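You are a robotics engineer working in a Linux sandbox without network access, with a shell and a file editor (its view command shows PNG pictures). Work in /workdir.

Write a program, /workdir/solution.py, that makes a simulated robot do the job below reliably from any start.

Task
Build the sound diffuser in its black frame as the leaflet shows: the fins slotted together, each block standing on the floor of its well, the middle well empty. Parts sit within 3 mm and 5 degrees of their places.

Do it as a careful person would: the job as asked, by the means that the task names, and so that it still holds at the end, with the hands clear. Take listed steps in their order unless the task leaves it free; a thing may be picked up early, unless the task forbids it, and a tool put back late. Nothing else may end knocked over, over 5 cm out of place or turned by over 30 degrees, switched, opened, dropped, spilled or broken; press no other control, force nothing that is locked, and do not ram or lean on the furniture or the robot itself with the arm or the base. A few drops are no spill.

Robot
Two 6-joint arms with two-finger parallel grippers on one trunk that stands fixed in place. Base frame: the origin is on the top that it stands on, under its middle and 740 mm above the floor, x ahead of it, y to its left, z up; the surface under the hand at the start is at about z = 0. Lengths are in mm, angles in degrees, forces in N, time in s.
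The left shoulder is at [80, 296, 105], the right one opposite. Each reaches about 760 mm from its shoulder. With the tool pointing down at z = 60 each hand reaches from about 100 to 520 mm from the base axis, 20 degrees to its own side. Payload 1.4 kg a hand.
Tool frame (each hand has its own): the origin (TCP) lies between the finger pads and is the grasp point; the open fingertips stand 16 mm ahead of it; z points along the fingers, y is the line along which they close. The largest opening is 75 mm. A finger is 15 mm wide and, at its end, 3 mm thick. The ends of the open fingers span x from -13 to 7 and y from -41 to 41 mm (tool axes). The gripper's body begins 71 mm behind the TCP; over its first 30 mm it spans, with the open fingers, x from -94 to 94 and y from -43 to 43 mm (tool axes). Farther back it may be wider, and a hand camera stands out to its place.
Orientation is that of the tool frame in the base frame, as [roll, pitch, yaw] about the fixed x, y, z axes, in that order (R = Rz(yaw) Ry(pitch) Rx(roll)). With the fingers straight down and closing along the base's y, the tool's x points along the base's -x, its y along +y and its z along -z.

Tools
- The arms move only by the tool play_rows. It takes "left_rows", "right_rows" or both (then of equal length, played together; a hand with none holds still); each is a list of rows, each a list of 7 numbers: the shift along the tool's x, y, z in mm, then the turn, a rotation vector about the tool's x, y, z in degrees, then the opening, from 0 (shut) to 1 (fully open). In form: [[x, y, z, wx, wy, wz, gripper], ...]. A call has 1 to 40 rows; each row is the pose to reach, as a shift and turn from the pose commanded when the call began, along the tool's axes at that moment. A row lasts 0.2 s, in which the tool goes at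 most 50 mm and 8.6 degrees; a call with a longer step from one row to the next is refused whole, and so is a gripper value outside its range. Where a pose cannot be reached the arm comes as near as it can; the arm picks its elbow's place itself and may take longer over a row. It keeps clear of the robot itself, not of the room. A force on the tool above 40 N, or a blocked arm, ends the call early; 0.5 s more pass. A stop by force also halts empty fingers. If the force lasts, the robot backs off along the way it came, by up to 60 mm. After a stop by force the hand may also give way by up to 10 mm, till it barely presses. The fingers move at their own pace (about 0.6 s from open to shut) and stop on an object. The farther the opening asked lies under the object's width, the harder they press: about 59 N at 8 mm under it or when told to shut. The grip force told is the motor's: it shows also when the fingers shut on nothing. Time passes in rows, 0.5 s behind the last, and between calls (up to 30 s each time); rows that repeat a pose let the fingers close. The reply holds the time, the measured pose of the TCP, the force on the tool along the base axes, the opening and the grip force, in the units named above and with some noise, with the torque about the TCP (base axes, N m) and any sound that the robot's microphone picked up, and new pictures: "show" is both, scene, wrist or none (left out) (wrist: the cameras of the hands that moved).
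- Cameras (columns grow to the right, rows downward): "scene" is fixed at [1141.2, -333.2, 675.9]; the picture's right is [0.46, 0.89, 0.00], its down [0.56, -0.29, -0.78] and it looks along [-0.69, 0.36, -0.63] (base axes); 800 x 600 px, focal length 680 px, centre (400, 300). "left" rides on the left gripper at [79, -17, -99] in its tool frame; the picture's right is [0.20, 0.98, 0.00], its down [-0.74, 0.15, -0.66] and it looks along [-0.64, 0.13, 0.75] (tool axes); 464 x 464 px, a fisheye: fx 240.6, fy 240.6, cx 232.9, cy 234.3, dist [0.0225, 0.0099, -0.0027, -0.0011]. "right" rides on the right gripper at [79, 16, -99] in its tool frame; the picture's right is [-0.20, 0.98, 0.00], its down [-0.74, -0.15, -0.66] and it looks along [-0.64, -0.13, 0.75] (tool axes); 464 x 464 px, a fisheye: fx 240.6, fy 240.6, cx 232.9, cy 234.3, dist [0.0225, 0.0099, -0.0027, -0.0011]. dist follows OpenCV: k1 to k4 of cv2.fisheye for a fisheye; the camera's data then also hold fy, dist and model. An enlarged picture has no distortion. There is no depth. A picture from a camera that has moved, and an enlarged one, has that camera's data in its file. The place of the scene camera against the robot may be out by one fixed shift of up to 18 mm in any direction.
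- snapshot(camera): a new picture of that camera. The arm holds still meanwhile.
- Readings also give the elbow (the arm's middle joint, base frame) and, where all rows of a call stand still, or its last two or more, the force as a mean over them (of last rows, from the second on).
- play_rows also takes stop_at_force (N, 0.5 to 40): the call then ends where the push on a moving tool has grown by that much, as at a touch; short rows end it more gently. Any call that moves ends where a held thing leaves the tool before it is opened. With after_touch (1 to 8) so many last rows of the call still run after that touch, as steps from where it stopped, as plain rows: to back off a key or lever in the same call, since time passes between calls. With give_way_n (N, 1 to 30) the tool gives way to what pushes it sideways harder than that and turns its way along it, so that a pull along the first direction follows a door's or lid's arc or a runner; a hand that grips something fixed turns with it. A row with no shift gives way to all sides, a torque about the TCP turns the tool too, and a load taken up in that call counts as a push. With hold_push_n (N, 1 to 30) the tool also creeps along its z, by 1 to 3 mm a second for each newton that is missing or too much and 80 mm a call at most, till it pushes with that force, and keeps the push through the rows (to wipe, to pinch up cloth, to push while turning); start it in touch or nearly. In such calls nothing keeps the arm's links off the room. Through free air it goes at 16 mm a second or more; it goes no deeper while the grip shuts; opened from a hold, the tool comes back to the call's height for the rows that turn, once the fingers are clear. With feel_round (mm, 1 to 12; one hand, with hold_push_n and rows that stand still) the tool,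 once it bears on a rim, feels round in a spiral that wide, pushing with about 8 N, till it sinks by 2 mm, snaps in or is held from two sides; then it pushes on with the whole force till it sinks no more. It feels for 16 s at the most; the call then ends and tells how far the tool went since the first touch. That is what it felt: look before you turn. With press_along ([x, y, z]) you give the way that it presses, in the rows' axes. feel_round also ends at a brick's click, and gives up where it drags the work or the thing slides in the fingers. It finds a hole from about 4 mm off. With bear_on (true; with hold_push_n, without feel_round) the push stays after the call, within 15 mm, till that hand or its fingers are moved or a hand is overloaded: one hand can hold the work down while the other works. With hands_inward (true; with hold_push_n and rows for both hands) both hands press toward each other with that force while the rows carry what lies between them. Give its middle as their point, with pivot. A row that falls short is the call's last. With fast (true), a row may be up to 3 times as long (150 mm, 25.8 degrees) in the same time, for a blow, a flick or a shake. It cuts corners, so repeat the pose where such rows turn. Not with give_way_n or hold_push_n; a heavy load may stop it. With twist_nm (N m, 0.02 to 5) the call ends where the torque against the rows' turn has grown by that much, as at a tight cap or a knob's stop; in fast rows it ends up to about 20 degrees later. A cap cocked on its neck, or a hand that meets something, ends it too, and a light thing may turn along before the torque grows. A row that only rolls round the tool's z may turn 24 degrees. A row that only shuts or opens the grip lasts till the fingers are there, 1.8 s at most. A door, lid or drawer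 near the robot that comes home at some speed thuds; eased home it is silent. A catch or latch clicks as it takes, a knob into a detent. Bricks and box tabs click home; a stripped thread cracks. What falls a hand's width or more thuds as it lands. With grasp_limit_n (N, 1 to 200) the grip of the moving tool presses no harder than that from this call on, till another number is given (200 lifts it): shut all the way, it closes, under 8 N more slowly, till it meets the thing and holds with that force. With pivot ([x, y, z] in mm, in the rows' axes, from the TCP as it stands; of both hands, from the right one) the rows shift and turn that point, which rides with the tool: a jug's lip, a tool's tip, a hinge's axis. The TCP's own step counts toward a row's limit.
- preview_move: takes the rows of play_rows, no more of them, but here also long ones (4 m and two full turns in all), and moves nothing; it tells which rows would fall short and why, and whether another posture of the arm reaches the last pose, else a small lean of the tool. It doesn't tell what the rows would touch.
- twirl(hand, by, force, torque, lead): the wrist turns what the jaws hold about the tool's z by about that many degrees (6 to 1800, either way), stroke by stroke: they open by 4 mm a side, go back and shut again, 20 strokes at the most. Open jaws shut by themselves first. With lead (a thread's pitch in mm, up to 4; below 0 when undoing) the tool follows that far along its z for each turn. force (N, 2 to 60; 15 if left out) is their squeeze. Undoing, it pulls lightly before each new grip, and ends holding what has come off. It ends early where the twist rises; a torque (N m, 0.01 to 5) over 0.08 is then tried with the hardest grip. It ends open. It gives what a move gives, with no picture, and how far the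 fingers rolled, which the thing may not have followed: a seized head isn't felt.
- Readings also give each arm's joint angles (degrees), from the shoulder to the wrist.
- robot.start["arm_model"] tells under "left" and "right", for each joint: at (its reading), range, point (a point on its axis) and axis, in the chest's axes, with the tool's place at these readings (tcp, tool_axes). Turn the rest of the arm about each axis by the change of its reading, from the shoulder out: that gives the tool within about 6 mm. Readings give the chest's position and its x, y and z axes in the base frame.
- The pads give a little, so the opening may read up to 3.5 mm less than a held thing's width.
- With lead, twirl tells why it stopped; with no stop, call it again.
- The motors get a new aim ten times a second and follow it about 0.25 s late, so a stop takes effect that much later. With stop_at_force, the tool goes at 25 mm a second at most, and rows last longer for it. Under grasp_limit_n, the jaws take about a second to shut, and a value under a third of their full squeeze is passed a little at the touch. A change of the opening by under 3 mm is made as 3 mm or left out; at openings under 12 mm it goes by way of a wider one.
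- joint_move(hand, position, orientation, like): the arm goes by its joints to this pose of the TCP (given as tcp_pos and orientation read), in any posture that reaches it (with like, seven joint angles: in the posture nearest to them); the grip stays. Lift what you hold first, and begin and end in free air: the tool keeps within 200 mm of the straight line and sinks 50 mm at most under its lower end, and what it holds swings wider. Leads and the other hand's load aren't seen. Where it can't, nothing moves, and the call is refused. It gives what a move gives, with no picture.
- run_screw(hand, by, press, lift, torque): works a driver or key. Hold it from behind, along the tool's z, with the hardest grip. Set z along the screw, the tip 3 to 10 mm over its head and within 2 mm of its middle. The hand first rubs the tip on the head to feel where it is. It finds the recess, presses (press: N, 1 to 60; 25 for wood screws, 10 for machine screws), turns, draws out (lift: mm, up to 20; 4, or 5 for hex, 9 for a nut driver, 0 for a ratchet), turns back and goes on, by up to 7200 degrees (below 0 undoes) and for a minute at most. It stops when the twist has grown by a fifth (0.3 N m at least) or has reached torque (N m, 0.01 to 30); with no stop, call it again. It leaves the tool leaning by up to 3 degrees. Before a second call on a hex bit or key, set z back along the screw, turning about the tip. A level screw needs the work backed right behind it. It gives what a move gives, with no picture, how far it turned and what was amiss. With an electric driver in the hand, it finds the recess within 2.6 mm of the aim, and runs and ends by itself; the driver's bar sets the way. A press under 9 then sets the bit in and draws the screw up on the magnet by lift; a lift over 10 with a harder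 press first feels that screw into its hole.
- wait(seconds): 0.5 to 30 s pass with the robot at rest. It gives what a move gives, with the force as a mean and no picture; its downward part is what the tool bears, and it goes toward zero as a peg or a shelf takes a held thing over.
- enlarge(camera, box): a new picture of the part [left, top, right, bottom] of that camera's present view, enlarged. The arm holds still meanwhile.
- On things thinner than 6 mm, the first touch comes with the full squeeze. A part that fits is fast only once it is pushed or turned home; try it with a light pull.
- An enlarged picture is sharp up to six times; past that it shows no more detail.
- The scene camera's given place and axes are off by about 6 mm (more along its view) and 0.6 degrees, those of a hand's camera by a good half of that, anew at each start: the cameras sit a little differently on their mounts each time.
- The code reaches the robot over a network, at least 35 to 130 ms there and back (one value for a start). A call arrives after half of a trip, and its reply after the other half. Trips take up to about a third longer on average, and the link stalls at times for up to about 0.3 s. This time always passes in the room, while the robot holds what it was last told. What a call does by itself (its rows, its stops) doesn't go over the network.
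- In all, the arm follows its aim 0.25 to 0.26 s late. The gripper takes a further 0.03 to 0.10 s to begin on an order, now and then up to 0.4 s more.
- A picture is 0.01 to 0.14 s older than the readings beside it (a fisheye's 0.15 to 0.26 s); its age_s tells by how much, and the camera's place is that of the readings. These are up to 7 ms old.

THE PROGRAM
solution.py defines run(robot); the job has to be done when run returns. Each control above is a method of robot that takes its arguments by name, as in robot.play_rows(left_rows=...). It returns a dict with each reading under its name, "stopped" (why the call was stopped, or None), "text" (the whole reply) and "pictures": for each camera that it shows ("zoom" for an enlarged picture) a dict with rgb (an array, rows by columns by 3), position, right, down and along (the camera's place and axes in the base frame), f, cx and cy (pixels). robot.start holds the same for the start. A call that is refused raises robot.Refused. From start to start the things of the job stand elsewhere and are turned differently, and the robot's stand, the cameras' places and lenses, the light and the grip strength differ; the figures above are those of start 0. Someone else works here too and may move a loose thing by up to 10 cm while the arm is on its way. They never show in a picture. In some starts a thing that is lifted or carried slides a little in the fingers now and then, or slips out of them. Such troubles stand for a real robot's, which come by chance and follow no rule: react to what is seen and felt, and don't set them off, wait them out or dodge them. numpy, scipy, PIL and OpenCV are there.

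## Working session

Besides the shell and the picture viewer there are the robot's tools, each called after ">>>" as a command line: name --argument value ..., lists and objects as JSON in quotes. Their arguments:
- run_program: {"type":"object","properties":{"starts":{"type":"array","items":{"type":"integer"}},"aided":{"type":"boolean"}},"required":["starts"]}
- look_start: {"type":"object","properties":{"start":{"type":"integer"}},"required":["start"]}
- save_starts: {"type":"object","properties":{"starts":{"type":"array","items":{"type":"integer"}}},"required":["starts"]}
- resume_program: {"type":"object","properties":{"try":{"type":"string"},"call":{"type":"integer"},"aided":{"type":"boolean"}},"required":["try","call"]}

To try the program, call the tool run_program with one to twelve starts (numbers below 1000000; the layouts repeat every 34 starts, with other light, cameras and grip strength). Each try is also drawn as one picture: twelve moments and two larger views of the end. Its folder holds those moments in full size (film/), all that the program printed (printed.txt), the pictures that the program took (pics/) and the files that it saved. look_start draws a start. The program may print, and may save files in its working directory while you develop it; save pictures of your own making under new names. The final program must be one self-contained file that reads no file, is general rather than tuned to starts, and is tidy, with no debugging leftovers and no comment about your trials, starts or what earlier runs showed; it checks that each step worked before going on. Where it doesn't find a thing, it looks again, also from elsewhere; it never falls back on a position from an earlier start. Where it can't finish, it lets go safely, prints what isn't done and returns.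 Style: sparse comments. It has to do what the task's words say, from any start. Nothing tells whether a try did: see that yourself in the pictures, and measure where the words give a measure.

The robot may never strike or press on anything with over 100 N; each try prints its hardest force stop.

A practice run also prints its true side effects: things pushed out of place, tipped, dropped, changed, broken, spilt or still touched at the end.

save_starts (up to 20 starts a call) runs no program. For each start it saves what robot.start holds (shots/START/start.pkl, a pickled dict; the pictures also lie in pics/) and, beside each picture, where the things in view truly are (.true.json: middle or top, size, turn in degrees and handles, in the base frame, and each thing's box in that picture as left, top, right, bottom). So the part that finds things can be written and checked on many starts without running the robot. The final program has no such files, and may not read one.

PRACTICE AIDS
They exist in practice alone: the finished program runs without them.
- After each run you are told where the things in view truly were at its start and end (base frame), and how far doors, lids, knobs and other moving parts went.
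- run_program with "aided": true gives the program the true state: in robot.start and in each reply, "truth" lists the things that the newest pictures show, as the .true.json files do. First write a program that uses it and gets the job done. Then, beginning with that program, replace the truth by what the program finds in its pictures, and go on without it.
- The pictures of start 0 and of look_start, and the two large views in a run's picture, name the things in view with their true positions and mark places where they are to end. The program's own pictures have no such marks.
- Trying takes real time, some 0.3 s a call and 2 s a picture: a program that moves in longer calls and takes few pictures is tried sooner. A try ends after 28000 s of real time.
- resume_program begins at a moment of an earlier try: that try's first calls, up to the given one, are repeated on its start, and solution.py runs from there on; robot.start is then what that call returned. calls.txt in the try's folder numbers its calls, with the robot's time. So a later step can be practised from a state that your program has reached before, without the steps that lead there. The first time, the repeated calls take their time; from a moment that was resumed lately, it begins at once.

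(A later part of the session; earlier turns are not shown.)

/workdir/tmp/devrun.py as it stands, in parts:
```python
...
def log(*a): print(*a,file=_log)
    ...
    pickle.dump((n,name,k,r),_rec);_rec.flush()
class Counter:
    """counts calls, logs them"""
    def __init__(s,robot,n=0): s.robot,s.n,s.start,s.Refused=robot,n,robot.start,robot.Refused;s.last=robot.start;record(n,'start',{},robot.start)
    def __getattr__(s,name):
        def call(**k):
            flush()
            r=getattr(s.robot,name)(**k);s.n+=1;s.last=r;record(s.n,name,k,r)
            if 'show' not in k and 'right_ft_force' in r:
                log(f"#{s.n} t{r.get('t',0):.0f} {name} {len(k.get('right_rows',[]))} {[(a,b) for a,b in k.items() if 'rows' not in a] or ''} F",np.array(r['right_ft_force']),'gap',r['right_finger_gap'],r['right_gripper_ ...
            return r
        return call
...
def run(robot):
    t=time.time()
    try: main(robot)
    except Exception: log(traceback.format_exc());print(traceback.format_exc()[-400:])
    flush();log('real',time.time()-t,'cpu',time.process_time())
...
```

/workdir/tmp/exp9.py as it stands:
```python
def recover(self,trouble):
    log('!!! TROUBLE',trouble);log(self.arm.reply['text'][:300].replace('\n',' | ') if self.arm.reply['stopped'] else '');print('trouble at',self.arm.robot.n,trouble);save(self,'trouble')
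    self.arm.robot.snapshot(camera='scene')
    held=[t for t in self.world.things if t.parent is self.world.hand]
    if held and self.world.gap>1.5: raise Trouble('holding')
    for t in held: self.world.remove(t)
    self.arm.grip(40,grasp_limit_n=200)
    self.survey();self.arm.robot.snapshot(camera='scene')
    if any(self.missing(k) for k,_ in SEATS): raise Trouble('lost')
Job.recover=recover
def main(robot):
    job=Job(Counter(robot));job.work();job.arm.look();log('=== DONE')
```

```bash
cd /workdir && python - <<'E'
s=open('tmp/devrun.py').read()
s=s.replace("except Exception: log(traceback.format_exc());print(traceback.format_exc()[-400:])","except Exception as e: log('!!! END',repr(e),where(e));print('END',repr(e),where(e))")
s=s.replace("class Counter:","def where(e): return ' '.join(f'{f.name}:{f.lineno}' for f in traceback.extract_tb(e.__traceback__)[-5:])\nclass Counter:")
open('tmp/devrun.py','w').write(s)
s=open('tmp/exp9.py').read()
s=s.replace("log('!!! TROUBLE',trouble)","log('!!! TROUBLE',trouble,where(trouble))")
open('tmp/exp9.py','w').write(s)
E
cat > tmp/ctx.sh <<'E'
#!/bin/bash
# ctx.sh run [n]: n log lines before each trouble
grep -v "^ *File\|^    [a-z~^]\|^  *[~^]\|^$\|^Trace\|^During" /workdir/runs/$1/log.txt | grep -B${2:-8} "!!!" | cut -c1-170 | sed 's/  */ /g'
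E
chmod +x tmp/ctx.sh; for s in 1 2 3 4; do echo "== $s"; tmp/ctx.sh 025_start$s 7; grep -B12 "raise Trouble('a pose" runs/025_start$s/log.txt | grep File | tail -3 | sed 's/.*line//' | tr '\n' ' '; done
```

```text
== 1
#27 t53 play_rows 1 F [-5.6 -3.9 0.2] gap 3.0 58.6 
#28 t54 play_rows 5 F [-3.7 -4.6 -2.6] gap 3.0 58.9 
 line to [592.17 41.95 79.96] miss [ 0.98 -4.86 -4.64] [-0.34 0.75 -0.32]
#29 t59 play_rows 20 F [0.3 1.3 1.8] gap 3.0 59.5 
#30 look at [ 404.12 -328.04 56.53]
 fit long q0.56 n21 [ 0.08 0.4 -0.76] [ 0.09 0.33 -0.03]
 fit long q0.56 n21 [ 0.7 0.07 -1.98] [ 0.17 0.91 -0.12]
!!! TROUBLE a pose is out of reach
   887, in posture == 2
=== survey [('short', 4), ('maple', 4), ('walnut', 4), ('bamboo', 3), ('padauk', 3), ('long', 2), ('frame', 1), ('rack', 1), ('leaflet', 1)] [-0. 0.45 -0.87 -0.83 -0.9
=== saved 9 survey
=== fill long [ 0. 20.5]
#10 t27 play_rows 19 F [5.5 1.6 1.8] gap 58.1 0.2 
#11 look at [ 387.28 -210.51 93.1 ]
 fit maple q0.01 n72 [-1.16 -0.62 -0.39] [ 0.02 0.04 -0.04]
 fit maple q0.06 n67 [29.59 8.91 1.38] [-0.06 -0.14 -2.08]
!!! TROUBLE a maple block is not where it was
--
 fit maple q0.74 n72 [ 0.84 -0.45 -0.23] [ 0.03 -0.41 -0.06]
#25 t56 play_rows 6 F [0.6 0.9 2. ] gap 58.1 0.1 
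 line to [ 394.85 -270.45 53.8 ] miss [-1.04 -0.38 -0.86] [ 0.04 -0.01 -0.2 ]
#26 t57 play_rows 1 F [0.8 0.6 2.3] gap 35.0 55.4 
#27 t58 play_rows 2 F [ 0.4 0.4 -2.8] gap 35.0 55.9 
 line to [ 393.83 -271.4 76.83] miss [-0.34 -0.46 0.71] [-0.06 0.29 -0.09]
#28 t60 play_rows 7 F [-0.4 -0.3 -0.7] gap 0.0 42.6 stopped in row 5 (right hand): the held thing left the tool; the commanded pose is now the measured one
!!! TROUBLE stopped in row 5 (right hand): the held thing left the tool; the commanded pose is now the measured one
--
 fit rack q0.57 n117 [-0.65 0.02 0.18] [-0.1 -0.12 0.04]
 fit long q0.58 n35 [-1.53 0.42 1.83] [ 0.3 -0.28 -0.28]
#76 t153 play_rows 4 F [-7.8 -6. -1. ] gap 24.2 0.0 
 line to [614.8 41.85 33.71] miss [-1.77 3.15 3.02] [ 0.18 -0.18 0.34]
#77 t154 play_rows 1 F [0.1 0.4 1.4] gap 3.1 55.8 
#78 t155 play_rows 5 F [ 6.8 6.2 -0.8] gap 3.1 56.0 
 line to [593.55 42.26 86.39] miss [ 2.42 -3.69 -5.54] [-0.43 0.51 -0.07]
!!! TROUBLE a pose is out of reach
 1193, in regrip  908, in travel  887, in posture == 3
 fit rack q0.56 n122 [-0.05 -0.55 0.17] [-0.05 -0.1 -0.04]
 fit long q0.54 n38 [ 1.21 -0.04 -0.43] [-0.02 0.41 -0.06]
#46 t92 play_rows 4 F [-10.3 -7.9 -1.5] gap 24.4 0.1 
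 line to [613.54 42.49 32.95] miss [1.58 2.13 3.41] [ 0.27 -0.28 -0.02]
#47 t93 play_rows 1 F [0.9 1. 1.6] gap 3.1 58.9 
#48 t94 play_rows 5 F [3.9 2.8 0. ] gap 3.9 0.2 
 line to [595.88 43.46 86.53] miss [ 2.1 -2.88 -4.14] [ 0.04 0.29 -0.25]
!!! TROUBLE a pose is out of reach
 1193, in regrip  908, in travel  887, in posture == 4
 fit rack q0.57 n123 [-0.21 -0.63 -0.02] [ 0.11 -0.11 -0.05]
 fit long q0.51 n34 [-1.3 -0.15 0.77] [ 0.24 -0.11 0.22]
#26 t51 play_rows 4 F [-11.4 -7.8 -0.7] gap 24.5 0.0 
 line to [614.73 37.21 33.06] miss [-0.38 0.4 1.64] [-0.06 -0.16 -0.08]
#27 t52 play_rows 1 F [-0.8 -0.4 1.9] gap 3.1 54.4 
#28 t54 play_rows 5 F [-1.3 -2. -3.4] gap 3.1 54.0 
 line to [594.49 37.6 85.18] miss [-0.49 -3.34 -7.07] [-0.55 0.72 0.17]
!!! TROUBLE a pose is out of reach
 1193, in regrip  908, in travel  887, in posture 
```

```bash
cd /workdir && ls && wc -l src/*.py && cat src/kin.py src/arm.py
```

```text
__pycache__
build.sh
pics
runs
shots
solution.py
src
start0
tmp
  177 src/arm.py
   63 src/find.py
  386 src/job.py
   85 src/kin.py
   86 src/shapes.py
   53 src/space.py
  230 src/view.py
  216 src/world.py
 1296 total
import functools
import itertools
import math

import cv2
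import numpy as np
from scipy.spatial import ConvexHull
from scipy.spatial.transform import Rotation

EX, EY, EZ = np.eye(3)


def rot(axis, degrees):
    return cv2.Rodrigues(np.asarray(axis, float) * math.radians(degrees))[0]


def pose(R=None, p=(0, 0, 0)):
    T = np.eye(4)
    if R is not None:
        T[:3, :3] = R
    T[:3, 3] = p
    return T


def inv(T):
    return pose(T[:3, :3].T, -T[:3, :3].T @ T[:3, 3])


def apply(T, P):
    return np.asarray(P, float) @ T[:3, :3].T + T[:3, 3]


def rotvec(R):
    return np.degrees(Rotation.from_matrix(R).as_rotvec())


def tool_axes(heading, tilt):
    """Fingers leaning by tilt from straight down toward heading, closing on a level line."""
    return rot(EZ, heading) @ rot(EY, -tilt) @ np.diag([-1.0, 1.0, -1.0])


SHOULDER, CAMERA = np.array([60.0, -300, 105]), (79.0, 16.0, -99.0)
LOW = np.array([-148, -88, 14, -88, 2, -118.0])
HIGH = np.array([173, 118, 147, 88, 178, 118.0])


def joints(T):
    """The right arm's joint angles for a tool pose, and the stretch (mm) left in it."""
    x, z = T[:3, 0], T[:3, 2]
    w = T[:3, 3] - 166.3 * z - 44 * x - SHOULDER
    az = math.atan2(w[1], w[0])
    er = np.array([math.cos(az), math.sin(az), 0])
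    et = np.array([-er[1], er[0], 0])
    lean = math.atan2(z @ er, -z[2])
    r = math.hypot(w[0], w[1]) - 20 - 74 * math.sin(lean)
    h = w[2] + 74 * math.cos(lean)
    d = math.hypot(r, h)
    a, b = 264.0, 252.24
    bend = math.acos(np.clip((d * d - a * a - b * b) / (2 * a * b), -1, 1))
    q2 = math.degrees(math.atan2(r, h) - math.atan2(b * math.sin(bend), a + b * math.cos(bend)))
    q3 = math.degrees(bend) + 13.76
    q4 = 180 - math.degrees(lean) - q2 - q3
    q5 = 90 - math.degrees(math.asin(np.clip(z @ et, -1, 1)))
    x0 = -(math.cos(lean) * er + math.sin(lean) * EZ)
    q6 = math.degrees(math.atan2(np.cross(x0, x) @ z, x0 @ x))
    return np.array([math.degrees(az), q2, q3, q4, q5, q6]), a + b - d


def cramp(T, q):
    """How far the hand and its camera are from meeting the arm's own shoulder."""
    out = rot(EZ, q[0]) @ EX
    upper = math.sin(math.radians(q[1])) * out + math.cos(math.radians(q[1])) * EZ
    camera = apply(T, CAMERA) - SHOULDER - 20 * out
    return min(np.linalg.norm(camera - max(camera @ upper, 0) * upper) - 67, math.dist(T[:2, 3], SHOULDER[:2]) - 120)


def chain(q):
    """The right arm at these angles: the tool's pose, and each joint's axis and a point on it."""
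    points = np.array([(60, -300, 64), (80, -300, 105), (80, -300, 369), (325, -300, 429), (325, -300, 355), (325, -300, 355.0)])
    axes = np.array([EZ, EY, EY, EY, -EX, -EZ])
    T = np.eye(4)
    for i, turn in enumerate(np.asarray(q) - (0, 0, 90, 90, 90, 0)):
        points[i], axes[i] = apply(T, points[i]), T[:3, :3] @ axes[i]
        T = pose(None, points[i]) @ pose(rot(axes[i], turn)) @ pose(None, -points[i]) @ T
    return T @ pose(tool_axes(0, 0), (281, -300, 188.7)), axes, points
MIRROR = np.diag([1.0, -1, 1, 1])
OPEN = 75.0


class Trouble(Exception):
    """A step did not work."""


def read_pose(reply, hand='right'):
    return pose(Rotation.from_euler('xyz', reply[hand + '_orientation'], degrees=True).as_matrix(), reply[hand + '_tcp_pos'])


def moved(T, d):
    return pose(None, d) @ T


def turned(T, axis, degrees, point):
    return pose(None, point) @ pose(rot(axis, degrees)) @ pose(None, -np.asarray(point)) @ T


def apart(A, B):
    return np.linalg.norm(A[:3, 3] - B[:3, 3]), np.linalg.norm(rotvec(A[:3, :3].T @ B[:3, :3]))


def between(A, B, mm=8.0, degrees=4.0):
    """Poses on the straight way from A to B, without A."""
    w = rotvec(B[:3, :3] @ A[:3, :3].T)
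    n = math.ceil(max(*np.array(apart(A, B)) / (mm, degrees), 0.1))
    return [pose(rot(w, k / n) @ A[:3, :3], A[:3, 3] + (B[:3, 3] - A[:3, 3]) * k / n) for k in range(1, n + 1)]


def sweep(a, b, mm=28.0, degrees=5.5):
    """Postures on the way by the joints from a to b, without a."""
    n = 1
    while True:
        way = [a + (b - a) * k / n for k in range(n + 1)]
        poses = [chain(q)[0] for q in way]
        worst = np.max([np.array(apart(A, B)) / (mm, degrees) for A, B in zip(poses, poses[1:])])
        if worst <= 1:
            return way[1:]
        n = max(n + 1, int(n * worst))


def rows_for(start, poses, opening):
    steps = [inv(start) @ T for T in poses]
    return [[float(v) for v in (*S[:3, 3], *rotvec(S[:3, :3]), opening / OPEN)] for S in steps]


def within_reach(T):
    """The pose nearest to T, leaning outward and drawn in as far as the arm needs."""
    for _ in range(60):
        q, stretch = joints(T)
        out = rot(EZ, q[0]) @ EX
        if stretch < 6:
            T = moved(T, -6 * out)
        elif q[3] > 82:
            T = turned(T, np.cross(out, EZ), 2, T[:3, 3])
        else:
            break
    return T


def rise(T, height, step=15.0):
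    """Poses from T straight up to that height, leaning as the arm needs."""
    lift = max(height - T[2, 3], 0)
    return [T] + [within_reach(moved(T, (0, 0, z))) for z in np.linspace(0, lift, 1 + math.ceil(lift / step))[1:]]


def easy(poses, stretch=10.0):
    """Whether the arm reaches these poses with something to spare."""
    return all(left > stretch and (q > LOW + 6).all() and (q < HIGH - 6).all() and cramp(T, q) > 12
               for T, (q, left) in zip(poses, map(joints, poses)))


def park_left(robot):
    """Raise the idle left hand above everything on the table."""
    start = read_pose(robot.start, 'left')
    x, y, z = start[:3, 3]
    way = [joints(MIRROR @ start @ MIRROR)[0]]
    for p, tilt in (((min(x, 300), -y, z + 25), 10), ((300, -300, 320), 40), ((360, -320, 400), 55)):
        way += sweep(way[-1], joints(within_reach(pose(tool_axes(0, tilt), p)))[0])
    robot.play_rows(left_rows=rows_for(start, [MIRROR @ chain(q)[0] @ MIRROR for q in way[1:]], OPEN))


class Arm:
    """The right arm. Friction makes each joint trail its aim, so the aim leads by what was last found."""

    def __init__(self, robot, world):
        self.robot, self.world, self.reply = robot, world, robot.start
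        self.aim, self.opening = world.q.copy(), OPEN
        self.lead = np.array([[-0.25, -0.9, -0.75, -0.5, -0.45, -0.33], [0.25, 0.9, 0.4, 0.7, 0.45, 0.33]])

    @property
    def place(self):
        return self.world.hand.place

    def take(self, reply):
        self.reply = reply
        self.world.follow(read_pose(reply))
        self.world.gap = reply['right_finger_gap']

    def anchor(self):
        """Give the arm an absolute aim where it stands, in free air."""
        T = self.world.reading
        angles = Rotation.from_matrix(T[:3, :3]).as_euler('xyz', degrees=True)
        self.aim = self.world.q.copy()
        self.take(self.robot.joint_move(hand='right', position=T[:3, 3].tolist(), orientation=angles.tolist()))

    def play(self, aims, **how):
        way = [self.aim]
        for q in aims:
            way += sweep(way[-1], q, 47, 8.2)
        while len(way) > 1:
            part, way = way[1:41], way[40:]
            rows = rows_for(chain(self.aim)[0], [chain(q)[0] for q in part], self.opening)
            reply = self.robot.play_rows(right_rows=rows, **how)
            self.take(reply)
            if reply['stopped'] or 'right hand out of reach' in reply['text']:
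                self.aim = self.world.q.copy()
                raise Trouble(reply['stopped'] or 'the arm fell short')
            self.aim = part[-1]

    def run(self, way, learn=0.2, **how):
        """Bring the readings through these postures."""
        aims, last = [], self.world.q
        slack, travel = self.aim - last, np.zeros(6)
        for q in way:
            step = np.where(np.abs(q - last) > 0.12, q - last, 0)
            travel = np.where(step * travel < 0, 0, travel) + step
            slack = np.where(step, self.lead[np.int32(step > 0), range(6)], slack)
            last = last + step
            aims.append(last + slack)
        for q in way[:-1]:
            self.world.pass_by(q)
        self.play(aims, **how)
        gain = learn * (np.abs(travel) > 1.5)
        self.lead[np.int32(travel > 0), range(6)] += gain * np.clip(last - self.world.q, -0.5, 0.5)

    def posture(self, T):
        q = self.world.readings_for(T)
        if joints(T)[1] < 0 or (q < LOW).any() or (q > HIGH).any() or cramp(T, q) < 0:
            raise Trouble('a pose is out of reach')
        return q

    def line(self, *poses, mm=12.0, **how):
        way, last = [], self.place
        for T in poses:
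            way, last = way + between(last, T, mm), T
        self.run([self.posture(T) for T in way], **how)

    def lift(self, mm):
        self.line(*rise(self.place, self.place[2, 3] + mm)[1:], mm=16, learn=0)

    def travel(self, goal, margin=16.0):
        """Go up, over and down again, as low as keeps the hand and its load clear of everything."""
        world, start = self.world, self.place
        load = [t for t in world.things if t.rides_on(world.hand)]
        others = [t for t in world.things if t not in load]
        shape = np.vstack([hand_points(round(max(world.gap, self.opening)))] +
                          [balls(apply(inv(start) @ t.place, shell(t.kind))) for t in load])
        for height in np.arange(min(start[2, 3], goal[2, 3]), 420, 15):
            up, down = rise(start, height), rise(goal, height)[::-1]
            a, b = self.posture(up[-1]), self.posture(down[0])
            over = sweep(a, b)
            poses = [world.base @ chain(q + world.basis @ world.errors)[0] for q in over]
            if room([up[-1]] + poses, shape, others) > margin and min(map(cramp, poses, over)) > 5:
                return self.run([self.posture(T) for T in up[1:]] + over + [self.posture(T) for T in down[1:]])
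        raise Trouble('there is no free way')

    def grip(self, opening, **how):
        self.opening = opening
        self.play([self.aim], **how)
        return self.world.gap

    def look(self):
        self.play([self.aim], show='wrist')
        return self.world.view(self.reply['pictures']['right'])
```

```bash
cd /workdir && cat src/job.py
```

```text
PATTERN = [['padauk', 'maple', 'walnut', 'bamboo', 'padauk'],
           ['bamboo', 'walnut', None, 'padauk', 'maple'],
           ['walnut', 'maple', 'bamboo', 'maple', 'walnut']]
SEATS = ([('long', planar(0, y * PITCH, 0, FLOOR)) for y in (0.5, -0.5)] +
         [('short', planar(x * PITCH, 0, 90, FLOOR)) for x in (1.5, 0.5, -0.5, -1.5)] +
         [(kind, planar((c - 2) * PITCH, (1 - r) * PITCH, 0, FLOOR))
          for kind in HEIGHT for c in range(4, -1, -1) for r in range(3) if PATTERN[r][c] == kind])
LOOKOUTS = [pose(tool_axes(heading, tilt) @ rot(EX, swing), p) for p, heading, tilt, swing in (
    ((330, -190, 270), -65, -20, -28), ((305, -38, 325), -57, -21, -28), ((520, -90, 250), -60, -15, -42))]
# Seen from the rack: where the frame is out of the hand's way, and where a fin is stood for a new grip.
ASIDE, STAND = planar(-280, -200, -12), planar(-275, -325, -8)
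GRIP_DEPTH = {'maple': 13.0, 'bamboo': 15.0, 'padauk': 15.0, 'walnut': 22.0}
NUDGED = ((8, 8, 0), (0, 0, 8))


def upright(T, z=0.0):
    return planar(*T[:2, 3], yaw_of(T), z)


def hold(tilt, x, low):
    """A grip in a thing's own frame: the fingertips stand at x and reach down to the height low."""
    R = tool_axes(0, tilt)
    tips = np.array([(-5, 0, 16), (6, 0, 16)]) @ R.T
    return pose(R, (x - (R @ (-1, 0, 10))[0], 0, low - tips[:, 2].min()))


def way_in(seat):
    """Poses of a block, seen from its seat: leaning, it dips one corner into the well, slides against the fins there and is righted."""
    inner = np.abs(seat[:2, 3]) < (1.5 * PITCH, 0.5 * PITCH)
    side = np.r_[np.where(inner, -1, -np.sign(seat[:2, 3])), 0]
    dip = 29 if inner.any() else 26
    return [moved(turned(np.eye(4), np.cross(EZ, side * np.r_[inner, 0]), lean, side * BLOCK / 2), side * forward + z * EZ)
            for forward, z, lean in ((-2, 44, 5), (-2, dip, 5), (4, dip, 5), (4, 22, 1), (1, 12, 0), (0, -8, 0))]


class Job:
    def __init__(self, robot):
        start = robot.start
        reading, pic = read_pose(start), start['pictures']['right']
        self.world = World(reading, inv(reading) @ View(pic).T)
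        self.world.observe(self.world.view(pic), self.world.hand)
        self.arm = Arm(robot, self.world)
        self.frame = self.rack = self.home = None

    def loose(self, *kinds):
        return [t for t in self.world.things if t.kind in kinds and t.parent in (None, self.rack)]

    def others(self, *things):
        return [t for t in self.world.things if not any(t.rides_on(thing) for thing in things)]

    def missing(self, kind):
        return sum(k == kind for k, _ in SEATS) - sum(t.kind == kind for t in self.world.things)

    def try_out(self, view, kind, T, mm, degrees, least):
        """Add a thing to the world if the picture bears it out."""
        thing = self.world.add(kind, T, None, (mm, mm, 0), (0, 0, degrees))
        if self.world.locate(view, thing, least, True):
            return thing
        self.world.remove(thing)

    def discover(self, view):
        world, like = self.world, likeness(view)
        hidden = covered(view, world.bodies([]))
        if self.frame is None:
            for _, x, y, yaw in spot(view, like['black'], hidden, (*FRAME_SIZE, RIM), 9, (300, 750, -380, 200))[:3]:
                self.frame = self.frame or self.try_out(view, 'frame', planar(x, y, (yaw + 90) % 180 - 90), 20, 5, 0.3)
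        if self.rack is None:
            for _, x, y, yaw in spot(view, like['fin'], hidden, (110, 215, 30), 9, (600, 900, -300, 200))[:1]:
                self.rack = world.add('rack', planar(x, y, (yaw + 90) % 180 - 90), None, (10, 10, 0), (0, 0, 5))
                for y in RACK_SLOTS:
                    world.add('short', planar(0, y, 0, RACK_FLOOR), self.rack, (1, 0.3, 0), 0)
                world.locate(view, self.rack, 0.2)
        if not self.loose('leaflet'):
            score, T = spot_leaflet(view, like['paper'])
            if score > 0.55:
                world.add('leaflet', T, None, 0, 0)
        for kind, height in HEIGHT.items():
            if self.missing(kind):
                for score, x, y, yaw in spot(view, like[kind], hidden, (BLOCK, BLOCK, height), 3.5, (50, 700, -380, 300)):
                    if score > 0.52 and self.missing(kind) and room([planar(x, y, 0, 20)], np.zeros((1, 4)), world.things) > 12:
                        self.try_out(view, kind, planar(x, y, yaw), 5, 8, 0.47)

    def sort_fins(self, view):
        """Tell the long fins in the rack from the short ones by their overhang."""
        like = likeness(view)['fin']
        overhang = [(x, 0, z) for x in (-95, -88, -81, -74) for z in (12, 20, 28)]
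        for fin in sorted(self.loose('long', 'short'), key=lambda f: -lookup(view, like, apply(f.place, overhang)).mean())[:2]:
            fin.kind = 'long'

    def survey(self):
        self.arm.lift(max(200 - self.arm.place[2, 3], 20))
        self.arm.anchor()
        for block in self.loose(*HEIGHT):
            self.world.remove(block)
        for goal in LOOKOUTS:
            self.arm.travel(goal)
            view = self.arm.look()
            self.world.observe(view, self.world.hand)
            for thing in self.loose('frame', 'rack', *HEIGHT):
                self.world.observe(view, thing, 0.3, NUDGED if thing is self.frame else None)
            self.discover(view)
        if self.home is None:
            self.sort_fins(view)
            self.world.observe(view, self.rack)
            self.home = self.frame.place

    def attach(self, thing):
        """Note that the fingers have squared and centred a thing between them."""
        T = inv(self.arm.place) @ thing.place
        k = np.abs(T[1, :2]).argmax()
        T = turned(T, np.cross(T[:3, k] * np.sign(T[1, k]), EY), math.degrees(1), (0, 0, 10))
        T = moved(T, (0, -T[1, 3], 0))
        across = np.eye(3)[k]
        self.world.put(thing, T, self.world.hand, 1.5 - 1.1 * across, 0.7 + 1.3 * across)

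    def check_held(self, view, thing):
        across = np.rint(np.abs(thing.T[1, :3]))
        if not self.world.observe(view, thing, 0.25, (5 * (1 - across), 8 * across)):
            raise Trouble(f'a {thing.kind} part is not seen in the fingers')

    def carry(self, thing, T):
        """The pose of the hand at which the held thing stands at T."""
        return T @ inv(thing.T)

    def block_grips(self, block, target, way):
        """The best grip on a block, and the turn with which it then goes this way to the target."""
        top, others = HEIGHT[block.kind], self.others(block)
        plans = []
        for tilt in range(0, 50, 5):
            grip = hold(tilt, 0, top - GRIP_DEPTH[block.kind])
            best = []
            for place, steps, gap, wanted in ((block.place, [np.eye(4), planar(0, 0, 0, 30)], 56, 8), (target, way, 44, 3)):
                options = []
                for quarter in (planar(0, 0, 90 * k) for k in range(4)):
                    T = place @ quarter @ grip
                    if easy([place @ step @ quarter @ grip for step in steps]):
                        clear = room(rise(T, T[2, 3] + 110, 22), hand_points(gap), others)
                        q, stretch = joints(T)
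                        cost = abs(q[5]) / 8 + abs(q[4] - 90) / 3 + 5 * max(wanted - clear, 0) + max(30 - stretch, 0) / 2
                        options += [(cost, quarter)] if clear > 0 else []
                best += [min(options, key=lambda o: o[0])] if options else []
            if len(best) == 2:
                (a, first), (b, second) = best
                plans.append((a + b + abs(tilt - 10) / 2, first @ grip, second @ inv(first)))
        if not plans:
            raise Trouble(f'a {block.kind} block is out of reach')
        return min(plans, key=lambda p: p[0])[1:]

    def take_block(self, block, target, way):
        arm = self.arm
        grip, turn = self.block_grips(block, target, way)
        arm.opening = 58
        arm.travel(within_reach(moved(block.place @ grip, (0, 0, 40))))
        if not self.world.observe(arm.look(), block, 0.45, NUDGED):
            raise Trouble(f'a {block.kind} block is not where it was')
        arm.line(moved(block.place @ grip, (0, 0, 22)), block.place @ grip, mm=8)
        if not 30 < arm.grip(0) < 39:
            raise Trouble(f'the fingers missed a {block.kind} block')
        self.attach(block)
        arm.lift(25)
        return turn

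    def fin_ways(self, fin):
        """The first hold on a fin in the rack, how far it is drawn out by that hold, and the grip that lifts it."""
        grip = hold(52, 17 - LENGTH[fin.kind] / 2, 13)
        pull = next(d for d in range(0, 150, 4) if easy([fin.place @ planar(-d, 0) @ grip], 8))
        if not pull:
            return fin.place @ grip, 0, grip
        corner = apply(fin.place, (9 - LENGTH[fin.kind] / 2, 0, FIN_HEIGHT - 8))
        for skew, tilt in itertools.product(range(0, 30, 3), range(66, 50, -1)):
            R = tool_axes(yaw_of(fin.place) + skew, tilt) @ rot(EZ, skew)
            T = pose(R, corner - 16 * R[:, 2])
            if apply(T, CAMERA)[2] > 22 and easy([T], 12):
                return T, pull, grip
        raise Trouble('a fin is out of reach')

    def work_space(self):
        """Balls that fill the room which the frame and the hand need till all fins are in."""
        poses = []
        for fin in self.loose(*LENGTH):
            first, pull, grip = self.fin_ways(fin)
            poses += [moved(T, (-back, 0, 0)) for T in (first, fin.place @ grip) for back in np.arange(pull + 22, 0, -25)]
            poses += [self.rack.place @ STAND @ planar(x, 0) @ grip for x in (-10, 20, 50)]
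        way = [self.frame.place] + between(self.frame.place, self.rack.place @ ASIDE, 25, 6)
        cloud = np.vstack([swept(poses, hand_points(24)), swept(way, balls(shell('frame'))),
                           swept([self.rack.place @ STAND], balls(shell('long')) + (0, 0, 0, 20))])
        return cloud[cloud[:, 2] - cloud[:, 3] < HEIGHT['walnut'] + 15]

    def make_room(self):
        cloud = self.work_space()
        for block in self.loose(*HEIGHT):
            if room([np.eye(4)], cloud, [block], False) < 8:
                self.set_aside(block, cloud)

    def set_aside(self, block, cloud):
        arm, others, body = self.arm, self.others(block), balls(shell(block.kind))
        spots = [planar(x, y, math.degrees(math.atan2(y - SHOULDER[1], x - SHOULDER[0])))
                 for x in range(150, 700, 15) for y in np.arange((self.rack.place @ STAND)[1, 3], 150, 15) if 200 < math.dist((x, y), SHOULDER[:2]) < 570]

        def merit(T):
            free = min(room([T], body, others, False), room([np.eye(4)], cloud, [Thing(block.kind, T)], False) + 20)
            return min(free, 45) - abs(math.dist(T[:2, 3], SHOULDER[:2]) - 300) / 40

        target = max(spots, key=merit)
        target = target @ self.take_block(block, target, [np.eye(4), planar(0, 0, 0, 25)])
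        arm.travel(self.carry(block, moved(target, (0, 0, 25))))
        self.check_held(arm.look(), block)
        arm.line(self.carry(block, moved(target, (0, 0, -2))), mm=6)
        arm.grip(52)
        self.world.leave(block, upright(block.place), 1.5, 2)
        arm.lift(35)

    def move_frame(self):
        """The hand needs the frame's place to get at the rack, so the frame is drawn aside by its wall."""
        arm, frame, aside = self.arm, self.frame, self.rack.place @ ASIDE
        grips = [planar(0, 6 - FRAME_SIZE[1] / 2) @ hold(tilt, 0, FLOOR + 5) for tilt in range(10, 46, 5)]
        grip = next(g for g in grips if easy([moved(T @ g, (0, 0, z)) for T in (frame.place, aside) for z in (0, 50)]))
        arm.opening = 32
        arm.travel(moved(frame.place @ grip, (0, 0, 45)))
        self.check_frame(arm.look())
        arm.line(moved(frame.place @ grip, (0, 0, 22)), frame.place @ grip, mm=8)
        if not 7 < arm.grip(0) < 15:
            raise Trouble("the fingers missed the frame's wall")
        held = inv(arm.place) @ frame.place
        arm.line(moved(aside, (-4, -9, 0)) @ inv(held), mm=8, learn=0)
        self.world.leave(frame, upright(arm.place @ held), 4, 4)
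        arm.grip(28)
        arm.lift(60)
        self.check_frame(arm.look())

    def check_frame(self, view):
        self.world.loosen(self.frame, (0.4, 0.4, 0), (0, 0, 0.2))
        if not self.world.observe(view, self.frame, 0.35, NUDGED):
            raise Trouble('the frame is not where it was')

    def take_fin(self, fin):
        arm, world = self.arm, self.world
        first, pull, grip = self.fin_ways(fin)
        arm.opening = 24
        arm.travel(moved(first, (-22, 0, 22)))
        view = arm.look()
        world.observe(view, self.rack)
        if not world.observe(view, fin):
            raise Trouble('a fin is not where it was')
        first, pull, grip = self.fin_ways(fin)
        arm.line(moved(first, (-12, 0, 4)), first, mm=5, learn=0)
        if pull:
            if arm.grip(0, grasp_limit_n=8) < 1.5:
                raise Trouble('the fingers missed a fin')
            start, along = arm.place, fin.place[:3, 0]
            arm.line(moved(start, -(pull + 7) * along), mm=6, learn=0)
            world.put(fin, fin.T @ planar((arm.place - start)[:3, 3] @ along, 0), self.rack, (2, 0.5, 2), (1, 2, 0.5))
            arm.grip(24, grasp_limit_n=200)
            arm.line(moved(fin.place @ grip, (-14, 0, 8)), mm=6, learn=0)
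            view = arm.look()
            world.observe(view, self.rack, alone=True)
            world.observe(view, fin)
            arm.line(upright(fin.place, apply(fin.place, (-LENGTH[fin.kind] / 2, 0, 0))[2]) @ grip, mm=5, learn=0)
        if not 1.5 < arm.grip(0) < 6:
            raise Trouble('the fingers missed a fin')
        self.attach(fin)
        arm.line(moved(arm.place, (-20, 0, 50)), learn=0)

    def regrip(self, fin, seat):
        """Stand the fin on the table and slide the fingers, barely open, to its middle."""
        arm, stand = self.arm, self.rack.place @ STAND
        grips = [hold(tilt, 0, FIN_HEIGHT - 14) for tilt in range(10, 46, 2)]
        grip = next(g for g in grips if easy([moved(T @ g, (0, 0, z)) for T in (stand, self.frame.place @ seat) for z in (0, 55)]))
        arm.travel(self.carry(fin, moved(stand, (0, 0, 30))))
        self.check_held(arm.look(), fin)
        arm.line(self.carry(fin, moved(stand, (0, 0, -1))), mm=5)
        arm.grip(13)
        self.world.leave(fin, upright(fin.place), 2, 1)
        arm.line(moved(fin.place @ grip, (-15, 0, -6)), fin.place @ grip, mm=6)
        if not 1.5 < arm.grip(0) < 6:
            raise Trouble('the fingers lost a fin')
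        self.attach(fin)
        self.world.loosen(fin, (3, 0, 0), 0)
        arm.lift(30)

    def off_seat(self, thing, seat):
        """The pose of a thing as seen from its seat."""
        return inv(self.frame.place @ seat) @ thing.place

    def watch(self, thing):
        view = self.arm.look()
        self.check_frame(view)
        self.check_held(view, thing)

    def seat_fin(self, fin, seat):
        """Dip the near end into its groove, draw it against the groove's back, level the fin and push it down."""
        arm, half = self.arm, LENGTH[fin.kind] / 2
        lean, clear, dip, back = (3, 24, 12, 2) if fin.kind == 'long' else (6, 41, 19, 1.2)

        def at(x, z, pitch):
            return self.carry(fin, self.frame.place @ seat @ pose(rot(EY, -pitch), (x, 0, z)))

        arm.travel(at(back, clear + 16, lean), 10)
        for _ in range(4):
            self.watch(fin)
            arm.line(at(back, clear + 4, lean), at(back, dip, lean), mm=4, learn=0)
            self.watch(fin)
            arm.line(at(-5, dip, lean), at(-4, 9, 0), at(0, -9, 0), mm=2.5, learn=0)
            self.watch(fin)
            if max(apply(self.off_seat(fin, seat), [(-half, 0, 0), (half, 0, 0)])[:, 2]) < 4:
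                break
            arm.line(moved(arm.place, (0, 0, 20)), at(back, clear + 16, lean), mm=8)
        else:
            raise Trouble('a fin does not go in')
        arm.line(at(0, 0, 0), learn=0)
        arm.grip(16)
        self.world.put(fin, seat, self.frame, (0.3, 0.2, 0.3), (0.5, 0.2, 0.1))
        arm.lift(40)

    def seat_block(self, block, seat, turn):
        arm, way = self.arm, way_in(seat)
        beside = [HEIGHT[t.kind] for t in self.world.things
                  if t.parent is self.frame and t.kind in HEIGHT and math.dist(t.T[:2, 3], seat[:2, 3]) < 1.2 * PITCH]

        def at(step):
            return self.carry(block, self.frame.place @ seat @ step @ turn)

        above = planar(0, 0, 0, max(beside + [44]) + 12)
        arm.travel(within_reach(at(above)), 10)
        for _ in range(4):
            self.watch(block)
            arm.line(within_reach(at(moved(above, (0, 0, -6)))), at(way[0]), mm=6, learn=0)
            self.watch(block)
            arm.line(*map(at, way[1:]), mm=2.5, learn=0)
            self.watch(block)
            if self.off_seat(block, seat)[2, 3] < 3:
                break
            arm.line(moved(arm.place, (0, 0, 20)), within_reach(at(above)), mm=8)
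        else:
            raise Trouble(f'a {block.kind} block does not go in')
        arm.line(at(np.eye(4)), learn=0)
        arm.grip(46)
        self.world.put(block, seat, self.frame, (0.3, 0.3, 0.3), 0.4)
        arm.lift(40)

    def fill(self, kind, seat):
        if not self.loose(kind):
            raise Trouble(f'no {kind} part is to be seen')
        if kind in LENGTH:
            self.make_room()
            mm, degrees = apart(self.frame.place, self.rack.place @ ASIDE)
            if mm > 22 or degrees > 7:
                self.move_frame()
            fin = min(self.loose(kind), key=lambda f: f.place[1, 3])
            self.take_fin(fin)
            self.regrip(fin, seat)
            self.seat_fin(fin, seat)
        else:
            block = min(self.loose(kind), key=lambda b: math.dist(b.place[:2, 3], (60, -300)))
            self.seat_block(block, seat, self.take_block(block, self.frame.place @ seat, way_in(seat)))

    def push_back(self):
        """Push the finished diffuser back to its place, with both fingertips on its wall."""
        arm, frame = self.arm, self.frame
        push = planar(0, -FRAME_SIZE[1] / 2 - 8, 90) @ hold(46, 0, 10)
        arm.opening = OPEN
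        for _ in range(3):
            mm, degrees = apart(frame.place, self.home)
            if mm < 30 and degrees < 20:
                return
            arm.travel(moved(frame.place @ planar(0, -25) @ push, (0, 0, 25)))
            self.check_frame(arm.look())
            arm.line(frame.place @ planar(0, -12) @ push, frame.place @ push, self.home @ planar(0, 18) @ push, mm=8, learn=0)
            self.world.leave(frame, upright(arm.place @ inv(push)), 8, 6)
            arm.line(moved(frame.place @ planar(0, -40) @ push, (0, 0, 30)), learn=0)
            self.check_frame(arm.look())

    def work(self):
        park_left(self.arm.robot)
        self.survey()
        for kind, seat in SEATS:
            for attempt in range(3):
                try:
                    self.fill(kind, seat)
                    break
                except Trouble as trouble:
                    self.recover(trouble)
            else:
                raise Trouble('gave up')
        self.push_back()
        self.arm.travel(LOOKOUTS[0])
```

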